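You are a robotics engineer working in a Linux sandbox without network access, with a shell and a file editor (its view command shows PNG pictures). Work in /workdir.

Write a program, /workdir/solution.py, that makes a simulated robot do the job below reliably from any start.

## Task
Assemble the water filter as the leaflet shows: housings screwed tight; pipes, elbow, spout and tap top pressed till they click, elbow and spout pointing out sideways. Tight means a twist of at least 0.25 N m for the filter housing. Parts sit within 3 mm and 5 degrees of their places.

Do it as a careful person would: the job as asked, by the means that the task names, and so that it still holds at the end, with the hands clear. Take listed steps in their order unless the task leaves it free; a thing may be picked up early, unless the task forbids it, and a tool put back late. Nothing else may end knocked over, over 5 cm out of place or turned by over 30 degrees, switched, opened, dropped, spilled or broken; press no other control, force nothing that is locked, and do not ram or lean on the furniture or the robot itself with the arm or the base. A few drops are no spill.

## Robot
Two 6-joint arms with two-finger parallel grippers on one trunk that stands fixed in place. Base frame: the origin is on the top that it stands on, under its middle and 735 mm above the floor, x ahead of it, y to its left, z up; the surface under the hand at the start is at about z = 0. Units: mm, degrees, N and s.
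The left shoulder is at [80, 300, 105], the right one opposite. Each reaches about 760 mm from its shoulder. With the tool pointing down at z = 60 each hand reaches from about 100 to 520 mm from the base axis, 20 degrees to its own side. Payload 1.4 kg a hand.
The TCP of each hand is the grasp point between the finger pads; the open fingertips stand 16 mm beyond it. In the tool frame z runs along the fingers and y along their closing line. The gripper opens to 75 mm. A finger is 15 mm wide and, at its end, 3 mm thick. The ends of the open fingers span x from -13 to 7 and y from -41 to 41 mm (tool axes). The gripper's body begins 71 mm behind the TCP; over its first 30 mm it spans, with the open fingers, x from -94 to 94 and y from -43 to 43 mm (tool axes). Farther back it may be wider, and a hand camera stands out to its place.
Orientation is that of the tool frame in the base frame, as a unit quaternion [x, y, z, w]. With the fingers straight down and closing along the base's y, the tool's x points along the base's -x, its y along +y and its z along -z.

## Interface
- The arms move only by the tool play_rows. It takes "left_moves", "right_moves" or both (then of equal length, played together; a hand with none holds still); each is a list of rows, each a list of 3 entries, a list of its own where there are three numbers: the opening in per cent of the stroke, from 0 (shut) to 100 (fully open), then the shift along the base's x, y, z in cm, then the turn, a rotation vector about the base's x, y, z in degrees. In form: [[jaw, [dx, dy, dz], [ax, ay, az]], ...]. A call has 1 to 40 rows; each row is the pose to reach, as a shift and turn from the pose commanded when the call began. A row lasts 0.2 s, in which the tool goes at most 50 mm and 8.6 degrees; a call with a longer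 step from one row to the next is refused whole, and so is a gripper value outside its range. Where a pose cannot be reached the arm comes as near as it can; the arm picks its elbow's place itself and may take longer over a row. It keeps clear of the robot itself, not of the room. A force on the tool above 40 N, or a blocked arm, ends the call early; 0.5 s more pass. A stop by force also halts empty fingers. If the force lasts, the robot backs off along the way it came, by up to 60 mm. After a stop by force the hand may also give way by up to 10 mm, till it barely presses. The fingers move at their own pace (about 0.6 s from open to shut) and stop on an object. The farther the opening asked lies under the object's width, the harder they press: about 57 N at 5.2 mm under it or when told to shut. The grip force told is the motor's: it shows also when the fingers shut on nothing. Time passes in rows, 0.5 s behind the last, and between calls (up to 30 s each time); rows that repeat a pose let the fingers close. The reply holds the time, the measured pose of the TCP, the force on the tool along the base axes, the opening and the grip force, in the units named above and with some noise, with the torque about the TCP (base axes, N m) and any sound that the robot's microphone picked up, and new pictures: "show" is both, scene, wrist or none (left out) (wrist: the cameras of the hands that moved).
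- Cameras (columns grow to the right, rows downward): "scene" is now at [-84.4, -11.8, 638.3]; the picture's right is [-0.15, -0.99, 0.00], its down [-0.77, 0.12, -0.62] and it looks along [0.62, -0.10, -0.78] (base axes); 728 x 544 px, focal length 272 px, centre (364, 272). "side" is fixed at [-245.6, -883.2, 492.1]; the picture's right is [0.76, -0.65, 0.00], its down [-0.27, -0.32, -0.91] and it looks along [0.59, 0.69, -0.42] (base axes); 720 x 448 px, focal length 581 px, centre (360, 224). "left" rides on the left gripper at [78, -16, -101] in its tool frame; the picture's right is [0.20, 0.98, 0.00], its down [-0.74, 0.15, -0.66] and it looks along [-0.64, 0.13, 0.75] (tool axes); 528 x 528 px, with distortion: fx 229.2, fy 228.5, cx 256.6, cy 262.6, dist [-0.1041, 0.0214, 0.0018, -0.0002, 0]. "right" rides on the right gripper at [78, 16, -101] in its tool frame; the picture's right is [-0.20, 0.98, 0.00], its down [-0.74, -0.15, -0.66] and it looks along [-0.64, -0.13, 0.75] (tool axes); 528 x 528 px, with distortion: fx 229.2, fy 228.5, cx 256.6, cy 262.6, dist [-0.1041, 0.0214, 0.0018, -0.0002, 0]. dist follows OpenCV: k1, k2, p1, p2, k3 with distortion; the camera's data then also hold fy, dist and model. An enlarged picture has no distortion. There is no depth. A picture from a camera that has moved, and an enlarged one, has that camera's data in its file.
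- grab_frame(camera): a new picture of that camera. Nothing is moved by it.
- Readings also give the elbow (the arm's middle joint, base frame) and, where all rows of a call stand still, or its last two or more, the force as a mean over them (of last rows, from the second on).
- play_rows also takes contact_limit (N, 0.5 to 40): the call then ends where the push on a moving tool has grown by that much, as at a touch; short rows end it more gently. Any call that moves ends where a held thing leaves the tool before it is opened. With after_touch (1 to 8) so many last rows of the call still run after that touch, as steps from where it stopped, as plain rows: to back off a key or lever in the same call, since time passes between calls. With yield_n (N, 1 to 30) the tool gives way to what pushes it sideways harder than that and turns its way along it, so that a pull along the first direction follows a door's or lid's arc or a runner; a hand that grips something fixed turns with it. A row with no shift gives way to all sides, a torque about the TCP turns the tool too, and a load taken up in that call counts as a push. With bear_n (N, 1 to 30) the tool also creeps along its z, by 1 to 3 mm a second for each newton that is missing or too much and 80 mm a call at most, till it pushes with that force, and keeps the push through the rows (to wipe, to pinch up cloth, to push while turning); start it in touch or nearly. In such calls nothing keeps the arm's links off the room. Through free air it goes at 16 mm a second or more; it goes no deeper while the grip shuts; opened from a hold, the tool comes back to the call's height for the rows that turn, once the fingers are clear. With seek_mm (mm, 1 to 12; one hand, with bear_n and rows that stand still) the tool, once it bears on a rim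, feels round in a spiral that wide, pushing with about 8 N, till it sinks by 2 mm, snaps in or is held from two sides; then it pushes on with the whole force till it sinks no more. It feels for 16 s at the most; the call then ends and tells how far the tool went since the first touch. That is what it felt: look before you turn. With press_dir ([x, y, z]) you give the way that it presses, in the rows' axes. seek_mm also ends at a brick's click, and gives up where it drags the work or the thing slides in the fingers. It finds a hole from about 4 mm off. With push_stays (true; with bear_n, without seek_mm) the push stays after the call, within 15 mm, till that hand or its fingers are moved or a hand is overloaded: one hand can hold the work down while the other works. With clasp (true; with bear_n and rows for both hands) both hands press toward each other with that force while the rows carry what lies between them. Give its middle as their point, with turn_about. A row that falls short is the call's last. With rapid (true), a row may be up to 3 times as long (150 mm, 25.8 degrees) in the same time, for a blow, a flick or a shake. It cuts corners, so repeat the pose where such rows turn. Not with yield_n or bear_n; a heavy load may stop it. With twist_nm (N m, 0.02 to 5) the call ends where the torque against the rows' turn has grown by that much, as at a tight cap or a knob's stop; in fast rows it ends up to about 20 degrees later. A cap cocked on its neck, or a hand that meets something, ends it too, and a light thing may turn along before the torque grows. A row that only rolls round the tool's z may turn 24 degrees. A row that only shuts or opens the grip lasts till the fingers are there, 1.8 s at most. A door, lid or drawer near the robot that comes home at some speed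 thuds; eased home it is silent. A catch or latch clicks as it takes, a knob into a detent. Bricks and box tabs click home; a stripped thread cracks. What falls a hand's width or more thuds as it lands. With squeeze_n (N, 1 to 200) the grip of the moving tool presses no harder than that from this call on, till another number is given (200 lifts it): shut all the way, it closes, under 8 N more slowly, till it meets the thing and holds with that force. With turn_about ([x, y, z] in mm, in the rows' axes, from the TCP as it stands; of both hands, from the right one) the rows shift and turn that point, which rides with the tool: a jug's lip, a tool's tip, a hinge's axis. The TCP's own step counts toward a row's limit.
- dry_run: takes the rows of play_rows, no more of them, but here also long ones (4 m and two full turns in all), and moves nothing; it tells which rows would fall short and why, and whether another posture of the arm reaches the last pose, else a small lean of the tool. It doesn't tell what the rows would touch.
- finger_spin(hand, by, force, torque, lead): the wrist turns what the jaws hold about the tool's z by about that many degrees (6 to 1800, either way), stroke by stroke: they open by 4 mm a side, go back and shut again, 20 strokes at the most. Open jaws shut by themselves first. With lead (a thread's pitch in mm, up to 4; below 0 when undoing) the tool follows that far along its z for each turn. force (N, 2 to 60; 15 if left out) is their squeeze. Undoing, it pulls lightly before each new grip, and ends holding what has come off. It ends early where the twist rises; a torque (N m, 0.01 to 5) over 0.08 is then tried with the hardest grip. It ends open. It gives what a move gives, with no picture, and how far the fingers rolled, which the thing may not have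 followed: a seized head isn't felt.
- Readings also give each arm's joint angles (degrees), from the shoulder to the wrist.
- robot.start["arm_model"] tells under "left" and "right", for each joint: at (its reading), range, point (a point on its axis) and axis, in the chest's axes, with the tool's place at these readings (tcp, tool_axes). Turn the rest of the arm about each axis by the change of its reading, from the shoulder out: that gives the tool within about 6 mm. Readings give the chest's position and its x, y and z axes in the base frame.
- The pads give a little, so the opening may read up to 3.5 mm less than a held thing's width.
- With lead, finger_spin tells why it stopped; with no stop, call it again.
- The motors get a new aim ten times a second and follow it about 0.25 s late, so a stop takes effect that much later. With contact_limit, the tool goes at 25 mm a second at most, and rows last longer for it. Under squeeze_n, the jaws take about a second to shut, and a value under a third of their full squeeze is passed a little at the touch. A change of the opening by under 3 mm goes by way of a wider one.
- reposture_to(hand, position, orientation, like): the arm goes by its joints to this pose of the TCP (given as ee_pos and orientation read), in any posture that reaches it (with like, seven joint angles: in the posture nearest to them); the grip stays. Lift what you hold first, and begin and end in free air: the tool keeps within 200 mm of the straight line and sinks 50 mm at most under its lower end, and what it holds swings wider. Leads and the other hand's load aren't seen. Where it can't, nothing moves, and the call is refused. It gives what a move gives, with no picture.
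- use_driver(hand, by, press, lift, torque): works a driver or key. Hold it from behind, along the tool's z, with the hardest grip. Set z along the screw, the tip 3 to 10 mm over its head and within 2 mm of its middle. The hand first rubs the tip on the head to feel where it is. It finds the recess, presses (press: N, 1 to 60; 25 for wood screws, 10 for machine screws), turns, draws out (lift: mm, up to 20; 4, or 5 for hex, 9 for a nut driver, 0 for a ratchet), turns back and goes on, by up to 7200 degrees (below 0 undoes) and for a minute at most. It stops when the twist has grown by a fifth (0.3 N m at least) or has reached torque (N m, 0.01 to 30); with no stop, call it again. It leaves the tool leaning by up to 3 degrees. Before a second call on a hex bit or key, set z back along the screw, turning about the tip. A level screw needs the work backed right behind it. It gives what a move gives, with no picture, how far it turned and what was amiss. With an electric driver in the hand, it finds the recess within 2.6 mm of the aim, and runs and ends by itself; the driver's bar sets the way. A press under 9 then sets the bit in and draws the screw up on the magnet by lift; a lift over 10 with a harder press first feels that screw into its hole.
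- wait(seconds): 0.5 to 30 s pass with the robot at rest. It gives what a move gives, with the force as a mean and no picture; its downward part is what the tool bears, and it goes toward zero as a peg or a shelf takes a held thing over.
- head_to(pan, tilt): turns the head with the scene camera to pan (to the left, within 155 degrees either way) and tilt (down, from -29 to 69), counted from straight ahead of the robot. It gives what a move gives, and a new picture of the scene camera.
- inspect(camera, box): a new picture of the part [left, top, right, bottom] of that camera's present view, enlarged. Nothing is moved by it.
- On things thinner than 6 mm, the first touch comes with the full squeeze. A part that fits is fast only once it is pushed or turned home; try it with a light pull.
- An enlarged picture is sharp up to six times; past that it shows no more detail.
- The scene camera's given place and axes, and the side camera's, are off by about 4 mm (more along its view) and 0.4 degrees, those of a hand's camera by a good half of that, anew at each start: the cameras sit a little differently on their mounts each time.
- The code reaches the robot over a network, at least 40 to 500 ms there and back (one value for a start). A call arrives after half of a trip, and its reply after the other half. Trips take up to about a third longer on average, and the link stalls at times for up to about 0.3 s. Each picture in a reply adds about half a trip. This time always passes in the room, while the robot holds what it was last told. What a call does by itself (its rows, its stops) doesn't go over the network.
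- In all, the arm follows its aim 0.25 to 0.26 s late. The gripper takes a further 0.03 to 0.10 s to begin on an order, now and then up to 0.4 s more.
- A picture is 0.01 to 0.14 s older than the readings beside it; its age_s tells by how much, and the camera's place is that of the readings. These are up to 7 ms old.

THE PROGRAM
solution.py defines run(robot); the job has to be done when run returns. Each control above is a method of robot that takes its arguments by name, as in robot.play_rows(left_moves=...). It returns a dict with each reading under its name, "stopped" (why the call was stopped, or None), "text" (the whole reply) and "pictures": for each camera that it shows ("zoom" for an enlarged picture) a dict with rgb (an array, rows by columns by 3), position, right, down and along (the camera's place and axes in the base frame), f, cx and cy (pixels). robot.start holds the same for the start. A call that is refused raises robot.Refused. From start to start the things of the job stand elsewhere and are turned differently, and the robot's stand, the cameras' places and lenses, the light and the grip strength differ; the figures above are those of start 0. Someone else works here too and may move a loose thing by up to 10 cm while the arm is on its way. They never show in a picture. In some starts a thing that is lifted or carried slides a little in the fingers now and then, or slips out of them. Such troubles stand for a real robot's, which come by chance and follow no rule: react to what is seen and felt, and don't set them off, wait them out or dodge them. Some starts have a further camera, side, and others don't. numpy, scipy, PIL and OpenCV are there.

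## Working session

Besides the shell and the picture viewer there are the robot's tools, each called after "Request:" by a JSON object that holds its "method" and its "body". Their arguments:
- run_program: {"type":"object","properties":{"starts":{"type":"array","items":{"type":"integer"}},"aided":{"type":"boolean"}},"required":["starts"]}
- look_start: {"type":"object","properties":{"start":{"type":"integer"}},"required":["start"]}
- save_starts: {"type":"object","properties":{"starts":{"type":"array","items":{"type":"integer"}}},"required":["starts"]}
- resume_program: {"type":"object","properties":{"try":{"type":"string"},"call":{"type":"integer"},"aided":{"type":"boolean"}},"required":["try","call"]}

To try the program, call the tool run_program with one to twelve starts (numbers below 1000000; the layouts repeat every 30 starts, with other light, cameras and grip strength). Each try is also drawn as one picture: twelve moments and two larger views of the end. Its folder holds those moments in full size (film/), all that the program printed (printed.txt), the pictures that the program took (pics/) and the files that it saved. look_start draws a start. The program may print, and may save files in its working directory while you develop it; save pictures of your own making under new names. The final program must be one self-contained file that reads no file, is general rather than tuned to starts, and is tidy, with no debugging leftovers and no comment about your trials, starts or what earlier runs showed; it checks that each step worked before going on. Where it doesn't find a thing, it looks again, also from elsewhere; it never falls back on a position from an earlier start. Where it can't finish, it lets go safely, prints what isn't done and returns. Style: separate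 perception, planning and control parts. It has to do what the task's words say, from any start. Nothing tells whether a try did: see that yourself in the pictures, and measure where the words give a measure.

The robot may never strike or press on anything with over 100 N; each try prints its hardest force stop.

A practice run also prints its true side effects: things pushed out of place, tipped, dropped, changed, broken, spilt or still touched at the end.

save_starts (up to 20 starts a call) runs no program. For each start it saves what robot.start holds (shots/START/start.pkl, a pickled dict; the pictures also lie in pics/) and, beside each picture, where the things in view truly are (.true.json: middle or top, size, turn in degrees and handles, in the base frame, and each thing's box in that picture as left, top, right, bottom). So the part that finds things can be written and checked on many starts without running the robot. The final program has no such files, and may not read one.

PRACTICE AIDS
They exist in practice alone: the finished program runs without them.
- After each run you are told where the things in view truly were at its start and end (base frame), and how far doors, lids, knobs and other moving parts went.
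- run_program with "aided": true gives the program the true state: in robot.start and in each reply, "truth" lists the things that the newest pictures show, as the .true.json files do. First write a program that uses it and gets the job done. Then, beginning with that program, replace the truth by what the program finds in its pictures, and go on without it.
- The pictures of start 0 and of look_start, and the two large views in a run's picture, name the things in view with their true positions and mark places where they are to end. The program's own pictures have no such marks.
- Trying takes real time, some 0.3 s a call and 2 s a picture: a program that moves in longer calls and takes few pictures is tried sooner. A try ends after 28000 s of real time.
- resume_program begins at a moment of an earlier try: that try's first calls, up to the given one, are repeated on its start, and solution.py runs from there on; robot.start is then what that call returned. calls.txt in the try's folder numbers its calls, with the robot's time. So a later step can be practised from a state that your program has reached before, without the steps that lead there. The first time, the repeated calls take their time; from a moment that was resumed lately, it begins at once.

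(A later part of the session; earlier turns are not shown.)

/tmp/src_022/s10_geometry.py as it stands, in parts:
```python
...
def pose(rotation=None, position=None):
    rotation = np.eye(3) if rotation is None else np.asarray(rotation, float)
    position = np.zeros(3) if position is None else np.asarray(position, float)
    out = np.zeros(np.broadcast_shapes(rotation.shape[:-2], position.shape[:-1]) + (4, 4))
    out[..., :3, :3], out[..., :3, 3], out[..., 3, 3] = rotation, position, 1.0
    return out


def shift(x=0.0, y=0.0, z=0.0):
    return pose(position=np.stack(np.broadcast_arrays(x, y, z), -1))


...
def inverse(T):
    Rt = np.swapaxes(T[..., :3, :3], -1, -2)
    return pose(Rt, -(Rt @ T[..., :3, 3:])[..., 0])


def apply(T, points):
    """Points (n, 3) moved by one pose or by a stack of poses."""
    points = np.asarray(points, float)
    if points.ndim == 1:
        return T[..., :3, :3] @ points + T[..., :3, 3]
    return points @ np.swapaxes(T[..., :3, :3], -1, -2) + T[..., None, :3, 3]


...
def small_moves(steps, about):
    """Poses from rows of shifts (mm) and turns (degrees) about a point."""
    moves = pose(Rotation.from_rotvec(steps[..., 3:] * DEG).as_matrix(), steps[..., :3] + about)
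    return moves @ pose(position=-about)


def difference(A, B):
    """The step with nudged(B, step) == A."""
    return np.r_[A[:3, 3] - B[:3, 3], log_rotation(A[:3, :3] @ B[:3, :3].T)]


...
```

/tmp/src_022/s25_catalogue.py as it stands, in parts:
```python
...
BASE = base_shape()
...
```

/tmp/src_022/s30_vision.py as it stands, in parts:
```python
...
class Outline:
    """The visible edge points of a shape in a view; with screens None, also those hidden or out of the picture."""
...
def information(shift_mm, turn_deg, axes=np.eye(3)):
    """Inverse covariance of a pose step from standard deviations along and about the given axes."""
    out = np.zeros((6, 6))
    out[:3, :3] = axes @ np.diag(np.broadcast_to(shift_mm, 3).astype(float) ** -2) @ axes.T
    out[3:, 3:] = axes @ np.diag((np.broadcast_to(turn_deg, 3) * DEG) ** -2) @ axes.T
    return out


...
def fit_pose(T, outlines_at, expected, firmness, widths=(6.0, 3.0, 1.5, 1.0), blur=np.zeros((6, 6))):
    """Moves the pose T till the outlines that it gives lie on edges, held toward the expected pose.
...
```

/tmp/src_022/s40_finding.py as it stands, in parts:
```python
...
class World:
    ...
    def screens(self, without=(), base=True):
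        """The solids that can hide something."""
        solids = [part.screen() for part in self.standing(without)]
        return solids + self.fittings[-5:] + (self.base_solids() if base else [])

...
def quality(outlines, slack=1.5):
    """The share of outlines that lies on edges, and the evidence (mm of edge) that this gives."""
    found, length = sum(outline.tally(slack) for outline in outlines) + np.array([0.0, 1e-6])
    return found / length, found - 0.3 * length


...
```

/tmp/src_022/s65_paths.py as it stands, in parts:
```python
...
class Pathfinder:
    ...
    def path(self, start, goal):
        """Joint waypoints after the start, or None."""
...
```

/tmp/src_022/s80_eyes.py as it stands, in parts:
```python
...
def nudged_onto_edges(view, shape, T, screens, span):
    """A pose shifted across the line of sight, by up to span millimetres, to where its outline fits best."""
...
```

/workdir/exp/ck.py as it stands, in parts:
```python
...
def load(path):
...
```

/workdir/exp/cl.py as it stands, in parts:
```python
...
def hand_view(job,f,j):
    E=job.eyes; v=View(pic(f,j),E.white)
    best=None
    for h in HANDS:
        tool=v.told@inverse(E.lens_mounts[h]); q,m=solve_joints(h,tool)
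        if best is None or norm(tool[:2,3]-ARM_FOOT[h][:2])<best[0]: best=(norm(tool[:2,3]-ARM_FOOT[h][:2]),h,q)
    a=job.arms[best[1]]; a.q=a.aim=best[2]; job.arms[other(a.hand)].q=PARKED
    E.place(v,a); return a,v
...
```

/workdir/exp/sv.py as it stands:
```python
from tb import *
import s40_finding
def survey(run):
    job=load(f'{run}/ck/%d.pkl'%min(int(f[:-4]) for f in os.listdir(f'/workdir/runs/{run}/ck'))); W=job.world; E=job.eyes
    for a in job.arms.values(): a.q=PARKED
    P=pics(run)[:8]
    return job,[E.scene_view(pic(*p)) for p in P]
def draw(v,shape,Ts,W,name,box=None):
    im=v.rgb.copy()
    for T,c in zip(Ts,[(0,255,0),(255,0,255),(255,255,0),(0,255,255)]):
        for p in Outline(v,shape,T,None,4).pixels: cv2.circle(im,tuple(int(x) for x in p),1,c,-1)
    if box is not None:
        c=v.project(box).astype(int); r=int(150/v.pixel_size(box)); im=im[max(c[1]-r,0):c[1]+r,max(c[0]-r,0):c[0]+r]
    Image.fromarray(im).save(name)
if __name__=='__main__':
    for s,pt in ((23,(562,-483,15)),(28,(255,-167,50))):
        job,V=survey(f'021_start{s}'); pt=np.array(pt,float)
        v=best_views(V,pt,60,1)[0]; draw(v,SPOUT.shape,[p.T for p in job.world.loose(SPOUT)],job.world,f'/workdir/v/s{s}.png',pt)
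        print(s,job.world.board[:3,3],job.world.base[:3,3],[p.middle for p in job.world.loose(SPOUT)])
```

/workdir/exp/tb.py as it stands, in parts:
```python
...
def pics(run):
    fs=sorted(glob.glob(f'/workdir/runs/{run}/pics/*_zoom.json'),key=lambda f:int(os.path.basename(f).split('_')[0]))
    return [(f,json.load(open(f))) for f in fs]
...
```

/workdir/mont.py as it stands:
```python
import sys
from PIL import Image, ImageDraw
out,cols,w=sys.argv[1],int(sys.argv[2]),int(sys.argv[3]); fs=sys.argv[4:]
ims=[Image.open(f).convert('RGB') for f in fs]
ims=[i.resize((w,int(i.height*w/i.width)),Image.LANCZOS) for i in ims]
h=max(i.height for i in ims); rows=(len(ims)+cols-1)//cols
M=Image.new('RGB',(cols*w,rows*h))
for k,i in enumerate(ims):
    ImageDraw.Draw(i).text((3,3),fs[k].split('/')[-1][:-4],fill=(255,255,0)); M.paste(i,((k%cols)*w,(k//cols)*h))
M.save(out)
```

```bash
cd /workdir; for d in runs/022_*; do echo "== $d $(grep END $d/log.txt)"; grep -E "^STEP|TROUBLE" $d/log.txt | awk '/^STEP/{s=$2} /TROUBLE/{print s": "$0}' | sed 's/\[call.*//' | cut -c1-120 | uniq -c; done; cat > exp/t.py <<'E'
from cl import *
run='022_start39'
job=at(run,15); W=job.world; E=job.eyes
# find wrist pictures by matching dbg images
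import glob
from PIL import Image
def match(n):
    d=np.array(Image.open(f'/workdir/runs/{run}/dbg/{n:03d}.jpg').convert('L').resize((32,32)),float)
    best=min(((np.abs(np.array(Image.open(f[:-4]+'png').convert('L').resize((32,32)),float)-d).mean(),f) for f,j in pics(run) if int(os.path.basename(f).split('_')[0])>600))
    return best
for n in (184,187,189,190,206,218): print(n,match(n))
E
cd exp; python3 t.py
```

```text
== runs/022_start32 END [call 734 t 1426 cpu 95 mem 469]
      1 14:  TROUBLE the elbow does not sit in its place 
      1 15:  TROUBLE the trim ring does not sit in its place 
== runs/022_start34 END [call 848 t 1784 cpu 137 mem 462]
      1 4:  TROUBLE the right arm was stopped: stopped in row 9 (right hand): the held thing left the tool; the commanded pose i
      1 5:  TROUBLE the right arm fell short of a pose 
      1 5:  TROUBLE the left arm fell short of a pose 
      1 10:  TROUBLE the place for the housing is not to be seen 
      1 14:  TROUBLE the fingers met something on their way 
== runs/022_start35 END [call 658 t 1485 cpu 91 mem 474]
== runs/022_start36 END [call 1263 t 1748 cpu 215 mem 325]
      1 :  TROUBLE the right arm was stopped: stopped in row 31 (right hand): the force on the tool passed its limit at 48 N (th
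      1 8:  TROUBLE the left arm fell short of a pose 
      1 15:  TROUBLE the trim ring is not where it was 
     27 15:  TROUBLE the base is not to be seen 
     28 16:  TROUBLE the base is not to be seen 
      1 17:  TROUBLE the tap top is not where it was 
== runs/022_start38 END [call 764 t 1645 cpu 132 mem 475]
      1 14:  TROUBLE the fingers did not close on the part 
      2 14:  TROUBLE the fingers met something on their way 
== runs/022_start39 END [call 1086 t 2204 cpu 172 mem 485]
      1 5:  TROUBLE the left arm fell short of a pose 
      1 9:  TROUBLE the base is not where it was 
      1 14:  TROUBLE the elbow does not sit in its place 
      5 14:  TROUBLE the place for the elbow is not to be seen 
      1 17:  TROUBLE the tap top does not go in 
== runs/022_start50 END [call 841 t 1635 cpu 122 mem 467]
      1 14:  TROUBLE the fingers met something on their way 
      1 16:  TROUBLE the right arm fell short of a pose 
      2 16:  TROUBLE the spout does not sit in its place 
== runs/022_start51 END [call 843 t 1635 cpu 120 mem 459]
      1 7:  TROUBLE the fingers met something on their way 
      2 8:  TROUBLE the fingers met something on their way 
      1 15:  TROUBLE the trim ring does not sit in its place 
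      1 16:  TROUBLE the right arm fell short of a pose 
== runs/022_start53 END [call 806 t 1752 cpu 116 mem 479]
      2 15:  TROUBLE the trim ring does not sit in its place 
== runs/022_start57 END [call 1084 t 2166 cpu 174 mem 538]
      1 1:  TROUBLE the right arm fell short of a pose 
      2 14:  TROUBLE the elbow has moved in the fingers 
      1 14:  TROUBLE the left arm fell short of a pose 
      1 14:  TROUBLE the elbow does not go in 
      1 14:  TROUBLE the base is not to be seen 
      1 14:  TROUBLE the elbow does not come to stand over its place 
      1 14:  TROUBLE the base is not to be seen 
      1 14:  TROUBLE the elbow has moved in the fingers 
      1 14:  TROUBLE the base is not to be seen 
      1 16:  TROUBLE the spout does not go in 
      1 16:  TROUBLE the spout does not sit in its place 
      1 17:  TROUBLE the tap top has moved in the fingers 
== runs/022_start58 END [call 721 t 1498 cpu 101 mem 470]
      1 7:  TROUBLE the fingers met something on their way 
      1 7:  TROUBLE the top guide is not where it was 
== runs/022_start77 END [call 802 t 1828 cpu 151 mem 472]
      1 16:  TROUBLE the spout has moved in the fingers 
184 (np.float64(0.7666015625), '/workdir/runs/022_start39/pics/701_zoom.json')
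187 (np.float64(1.251953125), '/workdir/runs/022_start39/pics/710_zoom.json')
189 (np.float64(1.3330078125), '/workdir/runs/022_start39/pics/712_zoom.json')
190 (np.float64(1.4189453125), '/workdir/runs/022_start39/pics/714_zoom.json')
206 (np.float64(1.1142578125), '/workdir/runs/022_start39/pics/755_zoom.json')
218 (np.float64(0.92578125), '/workdir/runs/022_start39/pics/771_zoom.json')
```

```bash
cd /workdir/exp; cat > t.py <<'E'
from cl import *
run='022_start39'
job=at(run,15); W=job.world; E=job.eyes
for n in (710,712,755,771):
    f=f'/workdir/runs/{run}/pics/{n}_zoom.json'; j=json.load(open(f))
    job.arms['right'].width=13
    E.lens_mounts={'right':E.lens_mounts['right'],'left':E.lens_mounts['right']@shift(900,0,0)}
    a,v=hand_view(job,f,j)
    sc=W.screens(base=False)
    out=[]
    rng=np.random.default_rng(0); C=pose(position=apply(W.base,np.array([-140,-44,0.])))
    for k in range(30):
        M=small_moves(rng.normal(size=6)*[3,3,3,1,1,1.5],C[:3,3])@C
        oa=lambda M:[Outline(v,BASE,M@inverse(C)@W.base,sc)]
        M=nudged_onto_edges(v,BASE,M@inverse(C)@W.base,sc,12)@inverse(W.base)@C
        S=fit_pose(M,oa,C,information(8.,2.5),(8,5,3,2,1.3,1))[0]
        out.append((quality(oa(S))[0],difference(S,C)*[1,1,1,57,57,57]))
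    out.sort(key=lambda e:-e[0]); print(n,a.hand,[round(float(o[0]),2) for o in out[::3]],out[0][1])
print(W.base)
E
python3 t.py; grep -n "sight" ../runs/022_start39/log.txt | awk -F: '$1>700' | cut -c1-100 | head -40
```

```text
710 right [0.49, 0.49, 0.49, 0.49, 0.49, 0.49, 0.49, 0.49, 0.49, 0.49] [ 2.6 -0.2  1.1  0.8 -2.1 -1. ]
712 right [0.45, 0.45, 0.45, 0.45, 0.45, 0.45, 0.45, 0.45, 0.45, 0.45] [ 3.4 -0.3  1.5  0.7 -2.4 -1.5]
755 right [0.43, 0.43, 0.43, 0.43, 0.43, 0.43, 0.43, 0.43, 0.43, 0.24] [ -0.8 -12.4   1.5   0.3  -1.9   1.7]
771 right [0.45, 0.44, 0.44, 0.44, 0.44, 0.44, 0.44, 0.44, 0.44, 0.33] [ -0.8 -12.1   1.5   0.4  -1.9   1.7]
[[  0.9   0.5  -0.  231. ]
 [ -0.5   0.9  -0.  -12.5]
 [  0.    0.    1.   45.1]
 [  0.    0.    0.    1. ]]
702:   sight 0.23 chi 33 [-2.47 -5.36 -3.72] [-0.94 0.60 -0.10] #206
703:   sight 0.11 chi 6 [-2.67 -12.8 -0.18] [0.05 0.71 4.54] #207
710:   sight 0.21 chi 13 [-2.58 -2.07 -2.39] [-0.51 0.32 0.50] #218
711:   sight 0.07 chi 11 [1.54 -28.9 -2.16] [-0.69 -0.23 -1.13] #219
723:   sight 0.45 chi 1 [0.18 0.40 -0.03] [0.63 -0.28 0.22] #230
732:   sight 0.81 chi 2 [1.06 1.83 0.30] [-0.20 0.09 0.54] #233
736:   sight 0.76 chi 1 [0.60 1.06 0.03] [-0.16 0.16 0.34] #235
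743:   sight 0.78 chi 1 [0.25 0.35 0.33] [-0.19 0.16 0.33] #236
754:   sight 0.27 chi 5 [-1.72 -2.81 -0.95] [-0.37 0.15 0.19] #240
755:   sight 0.25 chi 3 [-9.07 -9.34 -1.61] [-0.24 0.28 -1.10] #241
763:   sight 0.42 chi 2 [-1.39 0.24 0.59] [0.25 0.02 0.14] #252
768:   sight 0.42 chi 2 [0.33 -0.20 0.08] [0.17 0.02 -0.06] #254
775:   sight 0.31 chi 2 [0.24 -0.33 -0.40] [-0.06 0.23 0.23] #255
776:   sight 0.48 chi 3 [-1.34 -6.08 0.92] [0.63 0.25 2.87] #256
786:   sight 0.24 chi 9 [-2.16 -3.07 -2.31] [-0.25 0.57 0.28] #260
787:   sight 0.07 chi 8 [27.2 6.89 -0.09] [-0.03 -0.24 -1.99] #261
794:   sight 0.23 chi 5 [-2.45 -1.54 -2.23] [-0.22 0.41 0.26] #272
795:   sight 0.16 chi 19 [-22.6 10.1 0.36] [-0.00 0.13 10.9] #273
808:   sight 0.70 chi 1 [-0.03 -0.13 0.06] [-0.71 -0.08 -0.12] #284
817:   sight 0.66 chi 0 [0.43 -0.23 0.20] [-0.04 0.04 0.16] #287
821:   sight 0.64 chi 0 [0.76 -1.08 0.14] [-0.09 0.06 -0.08] #289
832:   sight 0.60 chi 0 [0.70 -1.43 0.18] [-0.01 0.06 -0.13] #292
843:   sight 0.65 chi 0 [0.57 -0.61 0.06] [0.03 0.04 -0.00] #295
855:   sight 0.61 chi 0 [0.53 0.00 0.18] [-0.05 0.03 0.13] #298
873:   sight 0.66 chi 0 [-0.11 0.17 -0.01] [-2.00 1.53 0.62] #301
881:   sight 0.68 chi 25 [0.34 -2.61 1.27] [0.45 0.19 2.21] #304
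885:   sight 0.63 chi 17 [-1.61 0.44 0.91] [0.08 0.49 0.33] #306
891:   sight 0.62 chi 0 [0.71 -0.41 -0.14] [0.04 0.07 -0.06] #307
893:   sight 0.76 chi 13 [-2.17 -1.52 -1.39] [-0.72 -0.07 0.40] #309
898:   sight 0.70 chi 0 [-0.15 -0.26 -0.03] [-0.36 0.14 -0.20] #311
910:   sight 0.40 chi 2 [1.44 -0.52 -0.07] [-0.54 6.15 -1.66] #314
914:   sight 0.47 chi 1 [-0.13 0.25 0.07] [0.51 -0.16 -0.02] #315
916:   sight 0.46 chi 1 [-1.77 0.98 -0.17] [1.12 -5.73 1.15] #316
924:   sight 0.64 chi 4 [-0.07 0.23 -0.86] [-0.03 -0.02 0.40] #319
928:   sight 0.64 chi 13 [-1.64 -0.86 0.61] [-0.11 0.10 -0.21] #321
939:   sight 0.64 chi 1 [-0.26 -0.52 -0.25] [0.03 -0.02 0.00] #324
958:   sight 0.81 chi 0 [-0.30 -0.13 -0.31] [-0.63 1.72 -0.00] #327
967:   sight 0.67 chi 2 [-1.04 1.31 0.41] [0.09 -0.12 0.56] #330
972:   sight 0.76 chi 5 [0.37 -0.41 -1.06] [-0.06 0.12 -0.20] #332
982:   sight 0.70 chi 1 [-0.19 -0.21 0.31] [0.11 0.00 -0.09] #334
```

```bash
cd /workdir; awk '/STEP 14/,/STEP 15/' runs/022_start32/log.txt | cut -c1-140 | grep -vE "glide|sight" | head -60; awk '/STEP 16/,/STEP 17/' runs/022_start57/log.txt | cut -c1-140 | grep -vE "glide|sight" | head -70
```

```text
STEP 14 elbow [call 547 t 1102 cpu 68 mem 323]
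  leg right 17.55 stop tilt 38 > 52 w 34.00 at [467.5 -210.8 18.3] [call 547 t 1102 cpu 71 mem 323]
   look prior 0.65 49.21 ((0.68 53.25))
   examined elbow (1.18) moved [-0.75 1.88 -0.11] 0.45
   gripped 32.10 of 34.00
   slipped? (0.46 0.46 0.41 0.41)
   held 0.46 [-0.93 -0.01 -1.78] [-0.18 -1.97 -1.23] #150
  onward 15.15 stop [382.3 -39.7 45.7] [0.01 -0.00 1.00]
   held 0.59 [-1.11 0.15 1.27] [0.18 0.17 -0.41] #151
  at [2.31 0.74 22.2]
   held 0.61 [0.10 -0.28 -0.04] [0.08 -0.09 0.13] #153
  at [-1.05 -0.85 19.1]
   head cost 0.15
   aligned 0.71 160.96 [2.50 -0.56 -0.49] [0.14 0.23 -0.00]
   TWICE elbow 0.53 0.65 along -3.02 [0.51 0.75 2.88] [0.08 0.30 -0.69] #155
  entered [-0.62 -0.49 7.88] of 11.20
  down [-0.28 -0.96 2.23]
  leg left 4.05 final tilt 38 > 37 w 14.80 at [390.8 -33.8 66.0] [call 567 t 1150 cpu 78 mem 323]
   look prior 0.54 26.70 ((0.53 30.12))
   socketed #157
   examined elbow (0.98) moved [0.28 -0.14 -0.20] 0.92
   gripped 13.90 of 14.80
   held 0.52 [-2.95 -0.58 1.30] [-1.34 -0.08 1.01] #158
  onward 1.23 final [309.8 236.2 45.4] [-0.00 -0.00 1.00]
   held 0.51 [-0.45 0.08 0.43] [0.23 0.05 -0.25] #159
  at [1.99 -1.04 18.9]
   held 0.48 [0.15 0.14 0.04] [-0.15 0.35 -0.02] #161
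  at [0.06 -0.64 14.6]
   head cost 2.00
   hand costs [1.12 1.86 1.92 2.12]
  entered [-1.03 0.33 9.74] of 11.20
  push 3.50 [0.14 0.06 8.88] read [1.70 2.10 5.30] 13.40
  push 3.50 [-2.31 0.46 5.76] read [1.20 -1.90 2.00] 13.40
  down [-1.59 0.81 1.37]
   TEXT 583 (heard: snap)
  push 5.00 [-2.30 0.78 0.28] read [3.00 -3.50 9.60] 13.40
  push 3.00 [-2.73 0.90 0.42] read [0.00 -0.50 1.10] 13.40
   head cost 0.30
   aligned 0.61 105.67 [-0.22 -1.41 1.26] [-0.65 0.34 0.14]
  TURNED elbow 0.69 0.86 0.53 -28.96 #163
   hand costs [0.00 0.00 0.00 0.00]
   aligned 0.65 121.16 [-0.72 1.35 0.68] [-0.08 0.62 0.03]
  TURNED elbow 0.68 0.94 -0.68 -28.21 #164
 TROUBLE the elbow does not sit in its place [call 593 t 1198 cpu 81 mem 323]
   tiles #165
survey (elbo[314,245,65]0.72 tap[462,8,23]0.71 spou[349,-456,12]0.49 trim[470,-312,18]0.68) missing ()
  leg left 1.67 final tilt 15 > 15 w 14.80 at [314.0 244.6 65.3] [call 604 t 1200 cpu 81 mem 323]
   look prior 0.63 45.11 ((0.63 45.04) (0.38 20.97))
   socketed #174
   examined elbow (1.14) moved [-0.62 0.67 0.63] 1.77
   gripped 13.90 of 14.80
   TEXT 611 (heard: pop)
   held 0.51 [-0.53 0.22 0.81] [0.02 0.00 -0.15] #175
  onward 0.10 final [308.6 236.6 45.6] [-0.00 -0.00 1.00]
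   held 0.55 [0.03 -0.00 0.15] [0.09 0.11 0.09] #176
  at [0.31 -1.51 24.5]
   held 0.53 [-0.11 -0.17 0.00] [-0.02 -0.17 0.03] #178
  at [-0.95 -0.72 15.5]
   head cost 1.98
   hand costs [0.51 0.53 0.54 0.56]
STEP 16 spout [call 877 t 1826 cpu 152 mem 320]
  leg right 7.89 final tilt 18 > 75 w 9.40 at [387.7 -243.1 21.7] [call 877 t 1826 cpu 153 mem 538]
   look prior 0.57 110.98 ((0.59 114.98))
   examined spout (1.36) moved [0.67 -0.17 -1.10] 3.41
   gripped 8.90 of 9.40
   held 0.49 [-0.62 0.02 -1.27] [0.27 -2.14 -0.37] #255
  onward 4.94 final [189.8 165.8 41.6] [-0.01 0.00 1.00]
   held 0.62 [-0.73 0.20 0.92] [1.08 -1.41 0.72] #256
  at [-1.21 3.65 18.3]
   held 0.54 [0.13 -0.23 0.32] [0.18 -0.46 0.03] #258
  at [0.07 -1.00 19.4]
   head cost 0.97
   hand costs []
  entered [1.63 -2.73 14.8] of 14.00
  push 3.50 [0.17 -0.16 13.9] read [0.90 8.70 1.20] 8.90
  push 3.50 [-0.39 0.20 13.9] read [-0.40 0.00 5.70] 8.90
   held 0.51 [-0.18 -0.09 0.31] [0.10 -0.46 0.09] #260
  at [0.51 -1.24 21.0]
   head cost 0.97
   hand costs []
  entered [0.89 -1.62 14.7] of 14.00
  push 3.50 [0.29 1.24 14.0] read [-0.10 4.20 3.20] 8.90
  push 3.50 [0.09 -0.49 14.5] read [0.90 -0.30 2.30] 8.90
   held 0.54 [0.27 -0.09 0.21] [0.07 0.04 -0.09] #262
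  at [0.06 1.50 19.1]
   head cost 1.00
   hand costs []
  entered [0.80 -1.72 14.8] of 14.00
  push 3.50 [0.37 1.00 14.2] read [0.80 6.00 4.00] 8.90
  push 3.50 [-0.05 -1.10 14.4] read [-1.60 -0.80 2.30] 8.90
   held 0.54 [-0.26 0.19 0.25] [0.03 -0.30 0.06] #264
  at [-1.95 -2.07 19.0]
   head cost 1.00
   hand costs []
  entered [0.08 -3.37 14.7] of 14.00
  push 3.50 [0.23 0.88 14.1] read [-2.10 -1.10 -0.40] 8.90
  push 3.50 [-0.21 -3.17 14.4] read [-3.00 -6.00 0.90] 8.90
   held 0.54 [0.20 -0.78 -0.16] [0.09 -0.01 0.04] #266
  at [-0.20 1.34 19.8]
   head cost 1.00
   hand costs []
  entered [0.82 -0.61 15.0] of 14.00
  push 3.50 [1.44 0.86 13.8] read [0.40 6.10 2.30] 8.90
  push 3.50 [1.45 0.95 14.0] read [-1.10 2.10 3.10] 8.90
   held 0.52 [0.15 0.62 0.30] [-0.13 -0.37 0.01] #268
  at [2.58 -0.38 19.8]
   head cost 1.00
   hand costs []
  entered [1.86 -3.91 14.7] of 14.00
  push 3.50 [1.48 0.30 14.0] read [-0.20 2.60 1.00] 8.90
  push 3.50 [1.30 -0.17 14.3] read [0.10 -0.30 5.80] 8.90
   held 0.55 [-0.34 -0.91 -0.49] [0.04 0.78 -0.02] #270
  at [-2.66 1.89 18.6]
   head cost 1.00
   hand costs []
  entered [-1.96 -2.58 15.3] of 14.00
  push 3.50 [0.44 1.22 14.9] read [1.60 4.40 0.60] 8.90
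  push 3.50 [-3.11 -1.37 14.7] read [-2.20 -4.50 1.50] 8.90
 TROUBLE the spout does not go in [call 937 t 1929 cpu 157 mem 538]
   tiles #272
survey (tap[203,-357,11]0.73 elbo[106,-226,14]0.69) missing ()
   held 0.60 [0.85 0.61 0.61] [-2.00 1.91 -0.50] #280
  onward 7.03 stop [272.2 56.2 26.5] [0.00 1.00 -0.05]
   held 0.53 [-0.18 0.57 -2.25] [-0.38 1.86 -0.52] #281
  leg right 7.30 final tilt 33 > 60 w 24.00 at [339.7 -5.60 21.8] [call 960 t 1960 cpu 161 mem 538]
   look prior 0.46 75.14 ((0.46 76.63))
   examined spout (1.09) moved [-0.20 -0.39 -0.67] 1.21
   gripped 23.70 of 24.00
   slipped? (0.30 0.30 0.28 0.28 0.35 0.39 0.26 0.38)
   held 0.39 [1.67 -0.33 -2.56] [23.3 9.84 10.4] #283
```

```bash
cd /workdir; d=runs/022_start32/dbg; e=runs/022_start57/dbg; python3 mont.py v/m.png 4 400 $d/153.jpg $d/155.jpg $d/157.jpg $d/158.jpg $e/209.jpg $e/210.jpg $e/258.jpg $e/259.jpg $e/283.jpg $e/288.jpg $e/169.jpg $e/175.jpg; awk '/STEP 16/,/STEP 17/' runs/022_start57/log.txt | cut -c1-140 | grep -vE "glide|sight" | sed -n '71,110p'
```

```text
  onward 7.23 final [191.3 168.8 41.5] [-0.01 -0.00 1.00]
   held 0.44 [0.03 0.23 1.28] [0.72 -8.64 0.47] #284
  at [1.94 -4.00 24.4]
   held 0.38 [-0.08 0.14 0.37] [0.15 -0.28 -0.05] #286
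  at [-1.23 -0.19 18.5]
   head cost 1.00
   hand costs []
  entered [-0.12 -0.22 12.3] of 14.00
  push 3.50 [0.89 2.07 2.41] read [0.10 0.50 0.20] 23.50
   TEXT 975 (heard: snap)
  push 5.00 [-0.26 1.70 -0.20] read [0.60 2.10 6.00] 23.50
  push 3.00 [0.45 1.32 0.76] read [-1.90 -4.40 0.10] 23.50
   head cost 0.10
   aligned 0.71 231.98 [0.38 -1.84 1.12] [-0.61 -0.35 -0.06]
  TURNED spout 0.54 0.99 0.37 25.18 #288
   hand costs []
   hand costs []
   hand costs []
 TROUBLE the spout does not sit in its place [call 981 t 2005 cpu 166 mem 538]
   tiles #289
survey (tap[203,-357,11]0.73 spou[163,164,130]0.49 elbo[106,-226,14]0.69) missing ()
  leg right 10.28 final tilt 60 > 60 w 9.40 at [163.3 163.6 130.0] [call 992 t 2008 cpu 166 mem 538]
   look prior 0.55 104.06 ((0.54 101.71) (0.59 69.36) (0.31 26.92))
   socketed #298
   examined spout (1.30) moved [-0.04 -1.10 0.78] 2.64
   gripped 9.10 of 9.40
   TEXT 998 (heard: pop)
   held 0.47 [-1.35 0.58 -0.82] [0.27 -6.78 0.65] #299
  onward 6.84 final [190.9 167.1 42.1] [-0.01 -0.00 1.00]
   held 0.64 [1.33 -0.67 0.79] [-0.01 0.88 -0.22] #300
  at [-1.52 -0.95 27.1]
   held 0.66 [-0.28 0.04 -0.00] [-0.04 0.10 0.01] #302
  at [0.53 -0.04 19.1]
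   head cost 1.32
   hand costs []
  entered [-0.88 -0.56 17.0] of 14.00
  push 3.50 [-0.49 4.03 11.5] read [3.30 1.70 0.60] 9.00
   held 0.61 [-0.24 -0.01 -0.09] [-0.14 0.31 0.01] #304
  at [0.62 0.67 17.6]
   head cost 1.32
```

View /workdir/v/m.png

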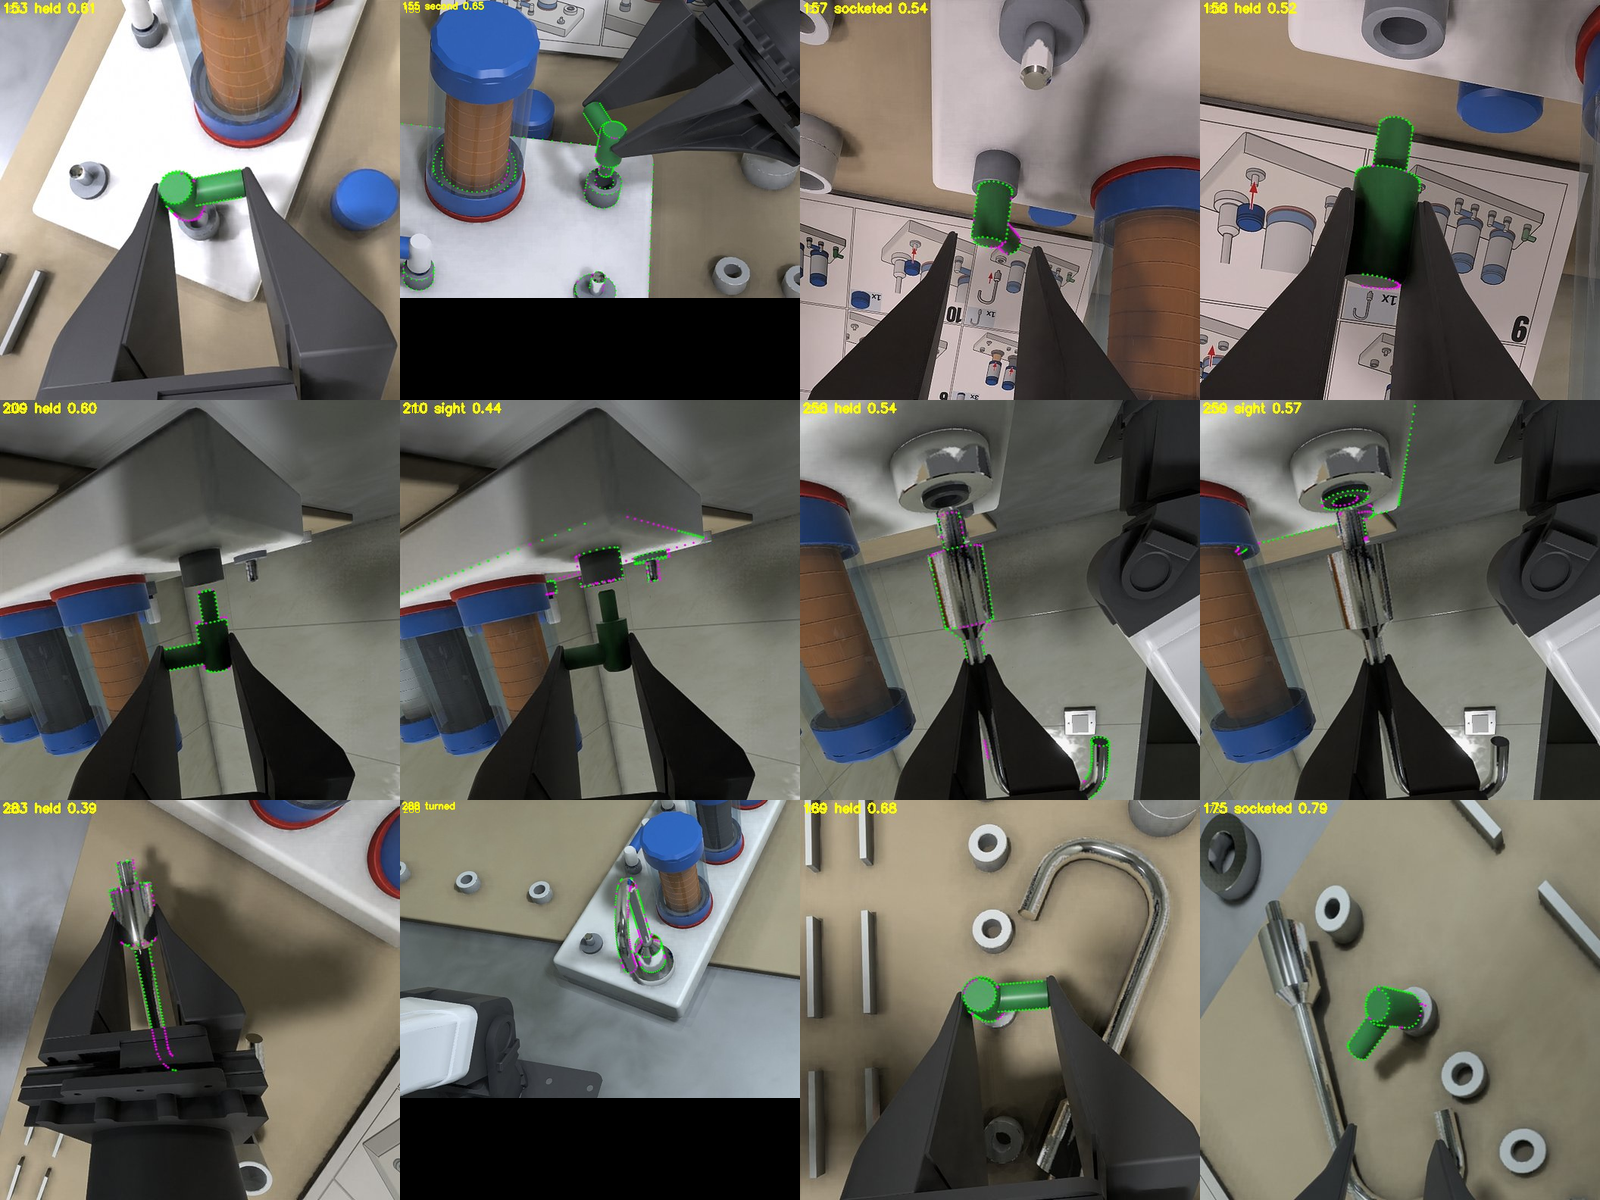

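```bash
cd /workdir; for s in 32 51 53; do echo == $s; awk '/STEP 15/,/STEP 16/' runs/022_start$s/log.txt | cut -c1-170 | grep -E "leg|onward|held|entered|down|push|SITS|TROUBLE|TWICE" | head -32; done; cat src/s65_paths.py | sed -n 95,129p
```

```text
== 32
  leg right 2.38 final tilt 0 > 0 w 40.00 at [469.8 -311.8 17.7] [call 629 t 1246 cpu 84 mem 323]
   held 0.66 [0.53 0.18 -1.82] [-0.72 0.19 -0.07] #183
  onward 0.57 final [383.2 -38.5 47.7] [0.01 0.00 1.00]
   held 0.54 [0.15 -0.36 -0.56] [1.08 2.50 0.02] #184
   held 0.60 [-0.18 0.19 -0.63] [-0.15 -0.45 -0.05] #186
  entered [0.77 0.52 10.4] of 12.80
  push 3.50 [0.24 -0.19 2.88] read [-8.50 -7.60 -1.90] 38.00
  down [-0.77 0.00 0.75]
  SITS trim  0.63 [0.12 1.94 -1.30 0.63] free 0.73 [1.25 2.78 -3.71 0.56] z 0.42 [0.35 0.17] #189
  SITS trim  0.64 [-0.48 0.73 -0.26 0.79] free 0.77 [-2.11 1.73 -2.45 0.89] z 0.61 [0.13 0.44] #191
 TROUBLE the trim ring does not sit in its place [call 651 t 1280 cpu 86 mem 323]
  leg right 4.70 final tilt 1 > 0 w 40.00 at [384.6 -37.2 51.0] [call 664 t 1288 cpu 88 mem 323]
   held 0.61 [1.00 0.12 -0.89] [0.77 -0.79 -0.07] #201
  onward 0.35 final [382.9 -39.3 47.7] [0.00 -0.00 1.00]
   held 0.55 [-0.03 -0.14 -0.62] [0.66 2.60 0.04] #202
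   held 0.58 [0.06 0.31 -0.18] [0.02 -0.13 -0.09] #204
  entered [0.28 0.02 9.67] of 12.80
  down [-0.18 0.32 0.97]
  SITS trim  0.63 [0.58 1.45 -1.09 0.36] free 0.53 [0.05 0.75 -0.25 1.87] z 0.52 [-0.11 0.20] #207
== 51
  leg right 2.03 final tilt 0 > 0 w 40.00 at [336.2 -639.4 17.8] [call 658 t 1314 cpu 91 mem 313]
   held 0.66 [1.07 -0.16 -1.64] [-1.72 -0.98 -0.02] #188
  onward 0.28 final [378.2 -329.0 46.8] [-0.01 0.00 1.00]
   held 0.62 [0.61 0.27 -0.59] [0.65 2.04 -0.04] #189
   held 0.66 [-0.17 -0.27 -0.14] [-0.36 0.35 0.04] #191
  entered [-0.73 0.08 9.37] of 12.80
  down [-0.74 0.33 0.99]
  SITS trim  0.53 [-0.23 1.15 -0.97 0.74] free 0.61 [0.06 1.35 -1.59 1.56] z 0.51 [-1.00 0.39] #194
  SITS trim  0.65 [-0.80 0.22 -0.31 0.46] free 0.81 [-2.46 1.11 -2.59 1.05] z 0.63 [0.17 0.40] #196
 TROUBLE the trim ring does not sit in its place [call 677 t 1345 cpu 93 mem 313]
  leg right 3.05 final tilt 1 > 0 w 40.00 at [377.0 -327.6 50.7] [call 690 t 1355 cpu 95 mem 313]
   held 0.64 [-0.25 -0.22 -0.61] [0.62 -2.01 0.05] #206
  onward 0.00 final [375.9 -330.1 47.5] [-0.00 0.00 1.00]
   held 0.65 [0.12 0.48 -0.54] [0.17 1.08 -0.07] #207
   held 0.67 [0.13 -0.03 0.13] [-0.61 0.48 -0.00] #209
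  entered [-1.21 0.58 10.2] of 12.80
  down [-1.21 0.74 1.00]
  SITS trim  0.51 [-0.65 1.48 -0.65 0.58] free 0.55 [-0.43 1.65 -1.24 1.83] z 0.50 [-1.28 0.41] #212
== 53
  leg right 3.57 final tilt 0 > 0 w 40.00 at [472.1 -41.1 17.4] [call 651 t 1460 cpu 90 mem 327]
   held 0.67 [0.74 -0.40 -0.82] [-0.19 0.87 0.04] #176
  onward 0.00 final [384.1 -131.9 46.1] [-0.00 -0.00 1.00]
   held 0.58 [-0.21 -0.30 -0.91] [-0.99 2.18 0.04] #177
   held 0.62 [0.31 0.03 -0.04] [0.01 -0.01 0.00] #179
  entered [0.04 0.69 9.85] of 12.80
  down [-0.46 0.09 1.72]
  SITS trim  0.58 [0.05 1.23 -1.14 0.58] free 0.72 [0.52 1.79 -2.18 1.63] z 0.56 [-0.84 0.35] #182
  SITS trim  0.62 [-0.80 0.30 -0.86 1.29] free 0.79 [-2.47 -0.72 -4.88 1.36] z 0.62 [-1.17 0.46] #184
 TROUBLE the trim ring does not sit in its place [call 670 t 1498 cpu 92 mem 327]
  leg right 3.41 final tilt 1 > 0 w 40.00 at [381.3 -130.1 47.5] [call 683 t 1511 cpu 95 mem 327]
   held 0.69 [0.29 -0.20 -0.17] [-0.29 0.24 -0.00] #194
  onward 0.00 final [382.1 -132.5 46.6] [-0.00 -0.00 1.00]
   held 0.59 [0.08 -0.30 -0.13] [-0.20 2.14 0.00] #195
   held 0.65 [0.25 0.15 0.03] [-0.27 -0.01 0.02] #197
  entered [-0.06 -0.03 8.03] of 12.80
  down [-0.06 -0.05 -0.03]
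  SITS trim  0.54 [0.52 0.16 -1.05 0.59] free 0.76 [2.16 1.27 -4.26 1.38] z 0.53 [-1.06 0.19] #200
  SITS trim  0.60 [0.10 -0.39 -0.31 0.80] free 0.78 [-2.31 0.97 -4.02 1.35] z 0.60 [-0.84 0.27] #202
 TROUBLE the trim ring does not sit in its place [call 703 t 1551 cpu 97 mem 327]
  leg right 4.27 final tilt 1 > 0 w 40.00 at [382.9 -129.6 48.5] [call 716 t 1561 cpu 99 mem 327]
   held 0.65 [-1.29 -0.08 -0.09] [0.10 2.61 -0.02] #213
  onward 0.00 final [381.9 -131.9 46.8] [-0.00 -0.00 1.00]
   held 0.57 [0.49 -0.17 -0.75] [-0.53 1.91 0.05] #214
   held 0.59 [0.06 -0.00 -0.02] [-0.04 0.28 0.00] #216
  entered [2.23 1.51 14.0] of 12.80
  push 3.50 [-0.50 -0.87 10.8] read [5.20 -0.30 2.10] 38.80
  push 3.50 [1.65 0.79 4.10] read [-1.30 0.30 1.20] 38.80
  down [1.65 0.39 0.31]
  SITS trim  0.59 [1.23 0.96 -1.08 0.64] free 0.67 [1.83 1.50 -2.21 1.68] z 0.52 [-0.21 0.48] #219
  SITS trim  0.55 [0.44 0.38 -0.63 0.67] free 0.60 [0.29 0.53 -0.63 4.94] z 0.62 [-3.60 0.11] #221
    return cost + 0.6 * ramp(seen[tip].mean(), 0.8, 0.2) * (kind in POINTERS)


class Survey:
    """Which spots of the table still need a look from a hand. Those hidden from the head count most;
    a thorough survey takes in all the others too."""

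    def __init__(self, world, head, thorough):
        x, y = np.meshgrid(np.arange(60.0, 680.0, 22.0), world.board[1, 3] + np.arange(-605.0, 606.0, 22.0))
        cells = np.stack([x.ravel(), y.ravel(), np.zeros(x.size)], 1)
        cells[:, 2] = np.where(world.over_base(cells), world.base[2, 3], world.floor(cells)) + 12.0
        self.cells = cells[world.on_table(cells) & (world.obstacles().gaps(cells) > 6.0)]
        self.world, self.on_base, self.least = world, thorough, 1.5 if thorough else 5.0
        hidden = head.hidden(self.cells, world.screens() + world.fittings)
        self.need = np.where(hidden, 1.0, 0.12 * thorough)
        self.near = norm(self.cells[:, None] - self.cells) < 110.0

    def worth_while(self):
        return (self.near @ self.need).max() > self.least

    def next_aim(self):
        around = self.near[(self.near @ self.need).argmax()]
        aim = np.average(self.cells[around], 0, self.need[around])
        self.need[around] *= 0.6
        return aim

    def best_eyes(self, aim, eyes):
        """The numbers of the camera's places, those first from which least is hidden."""
        around, screens = norm(self.cells - aim) < 140.0, self.world.screens() + self.world.fittings
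        hidden = [np.any([screen.hide(self.cells[around], eye) for screen in screens], 0) for eye in eyes]
        return np.argsort([row @ self.need[around] for row in hidden])

    def seen(self, view):
        clear = view.inside(view.project(self.cells), 30) & ~view.hidden(self.cells, self.world.screens() + self.world.fittings)
        self.need[clear] *= 0.1
```

```bash
cd /workdir && ls && wc -l src/* && cat src/s25_catalogue.py
```

```text
L
build.py
exp
mont.py
pics
runs
shots
solution.py
src
start0
v
      0 src/__pycache__
     55 src/devlog.py
    190 src/s10_geometry.py
    224 src/s20_shapes.py
    260 src/s25_catalogue.py
    307 src/s30_vision.py
    508 src/s40_finding.py
    129 src/s50_calibration.py
    495 src/s60_grasps.py
    129 src/s65_paths.py
    215 src/s70_arm.py
    310 src/s80_eyes.py
    526 src/s85_hands.py
    277 src/s90_job.py
   3625 totalwc: src/__pycache__: Is a directory
```

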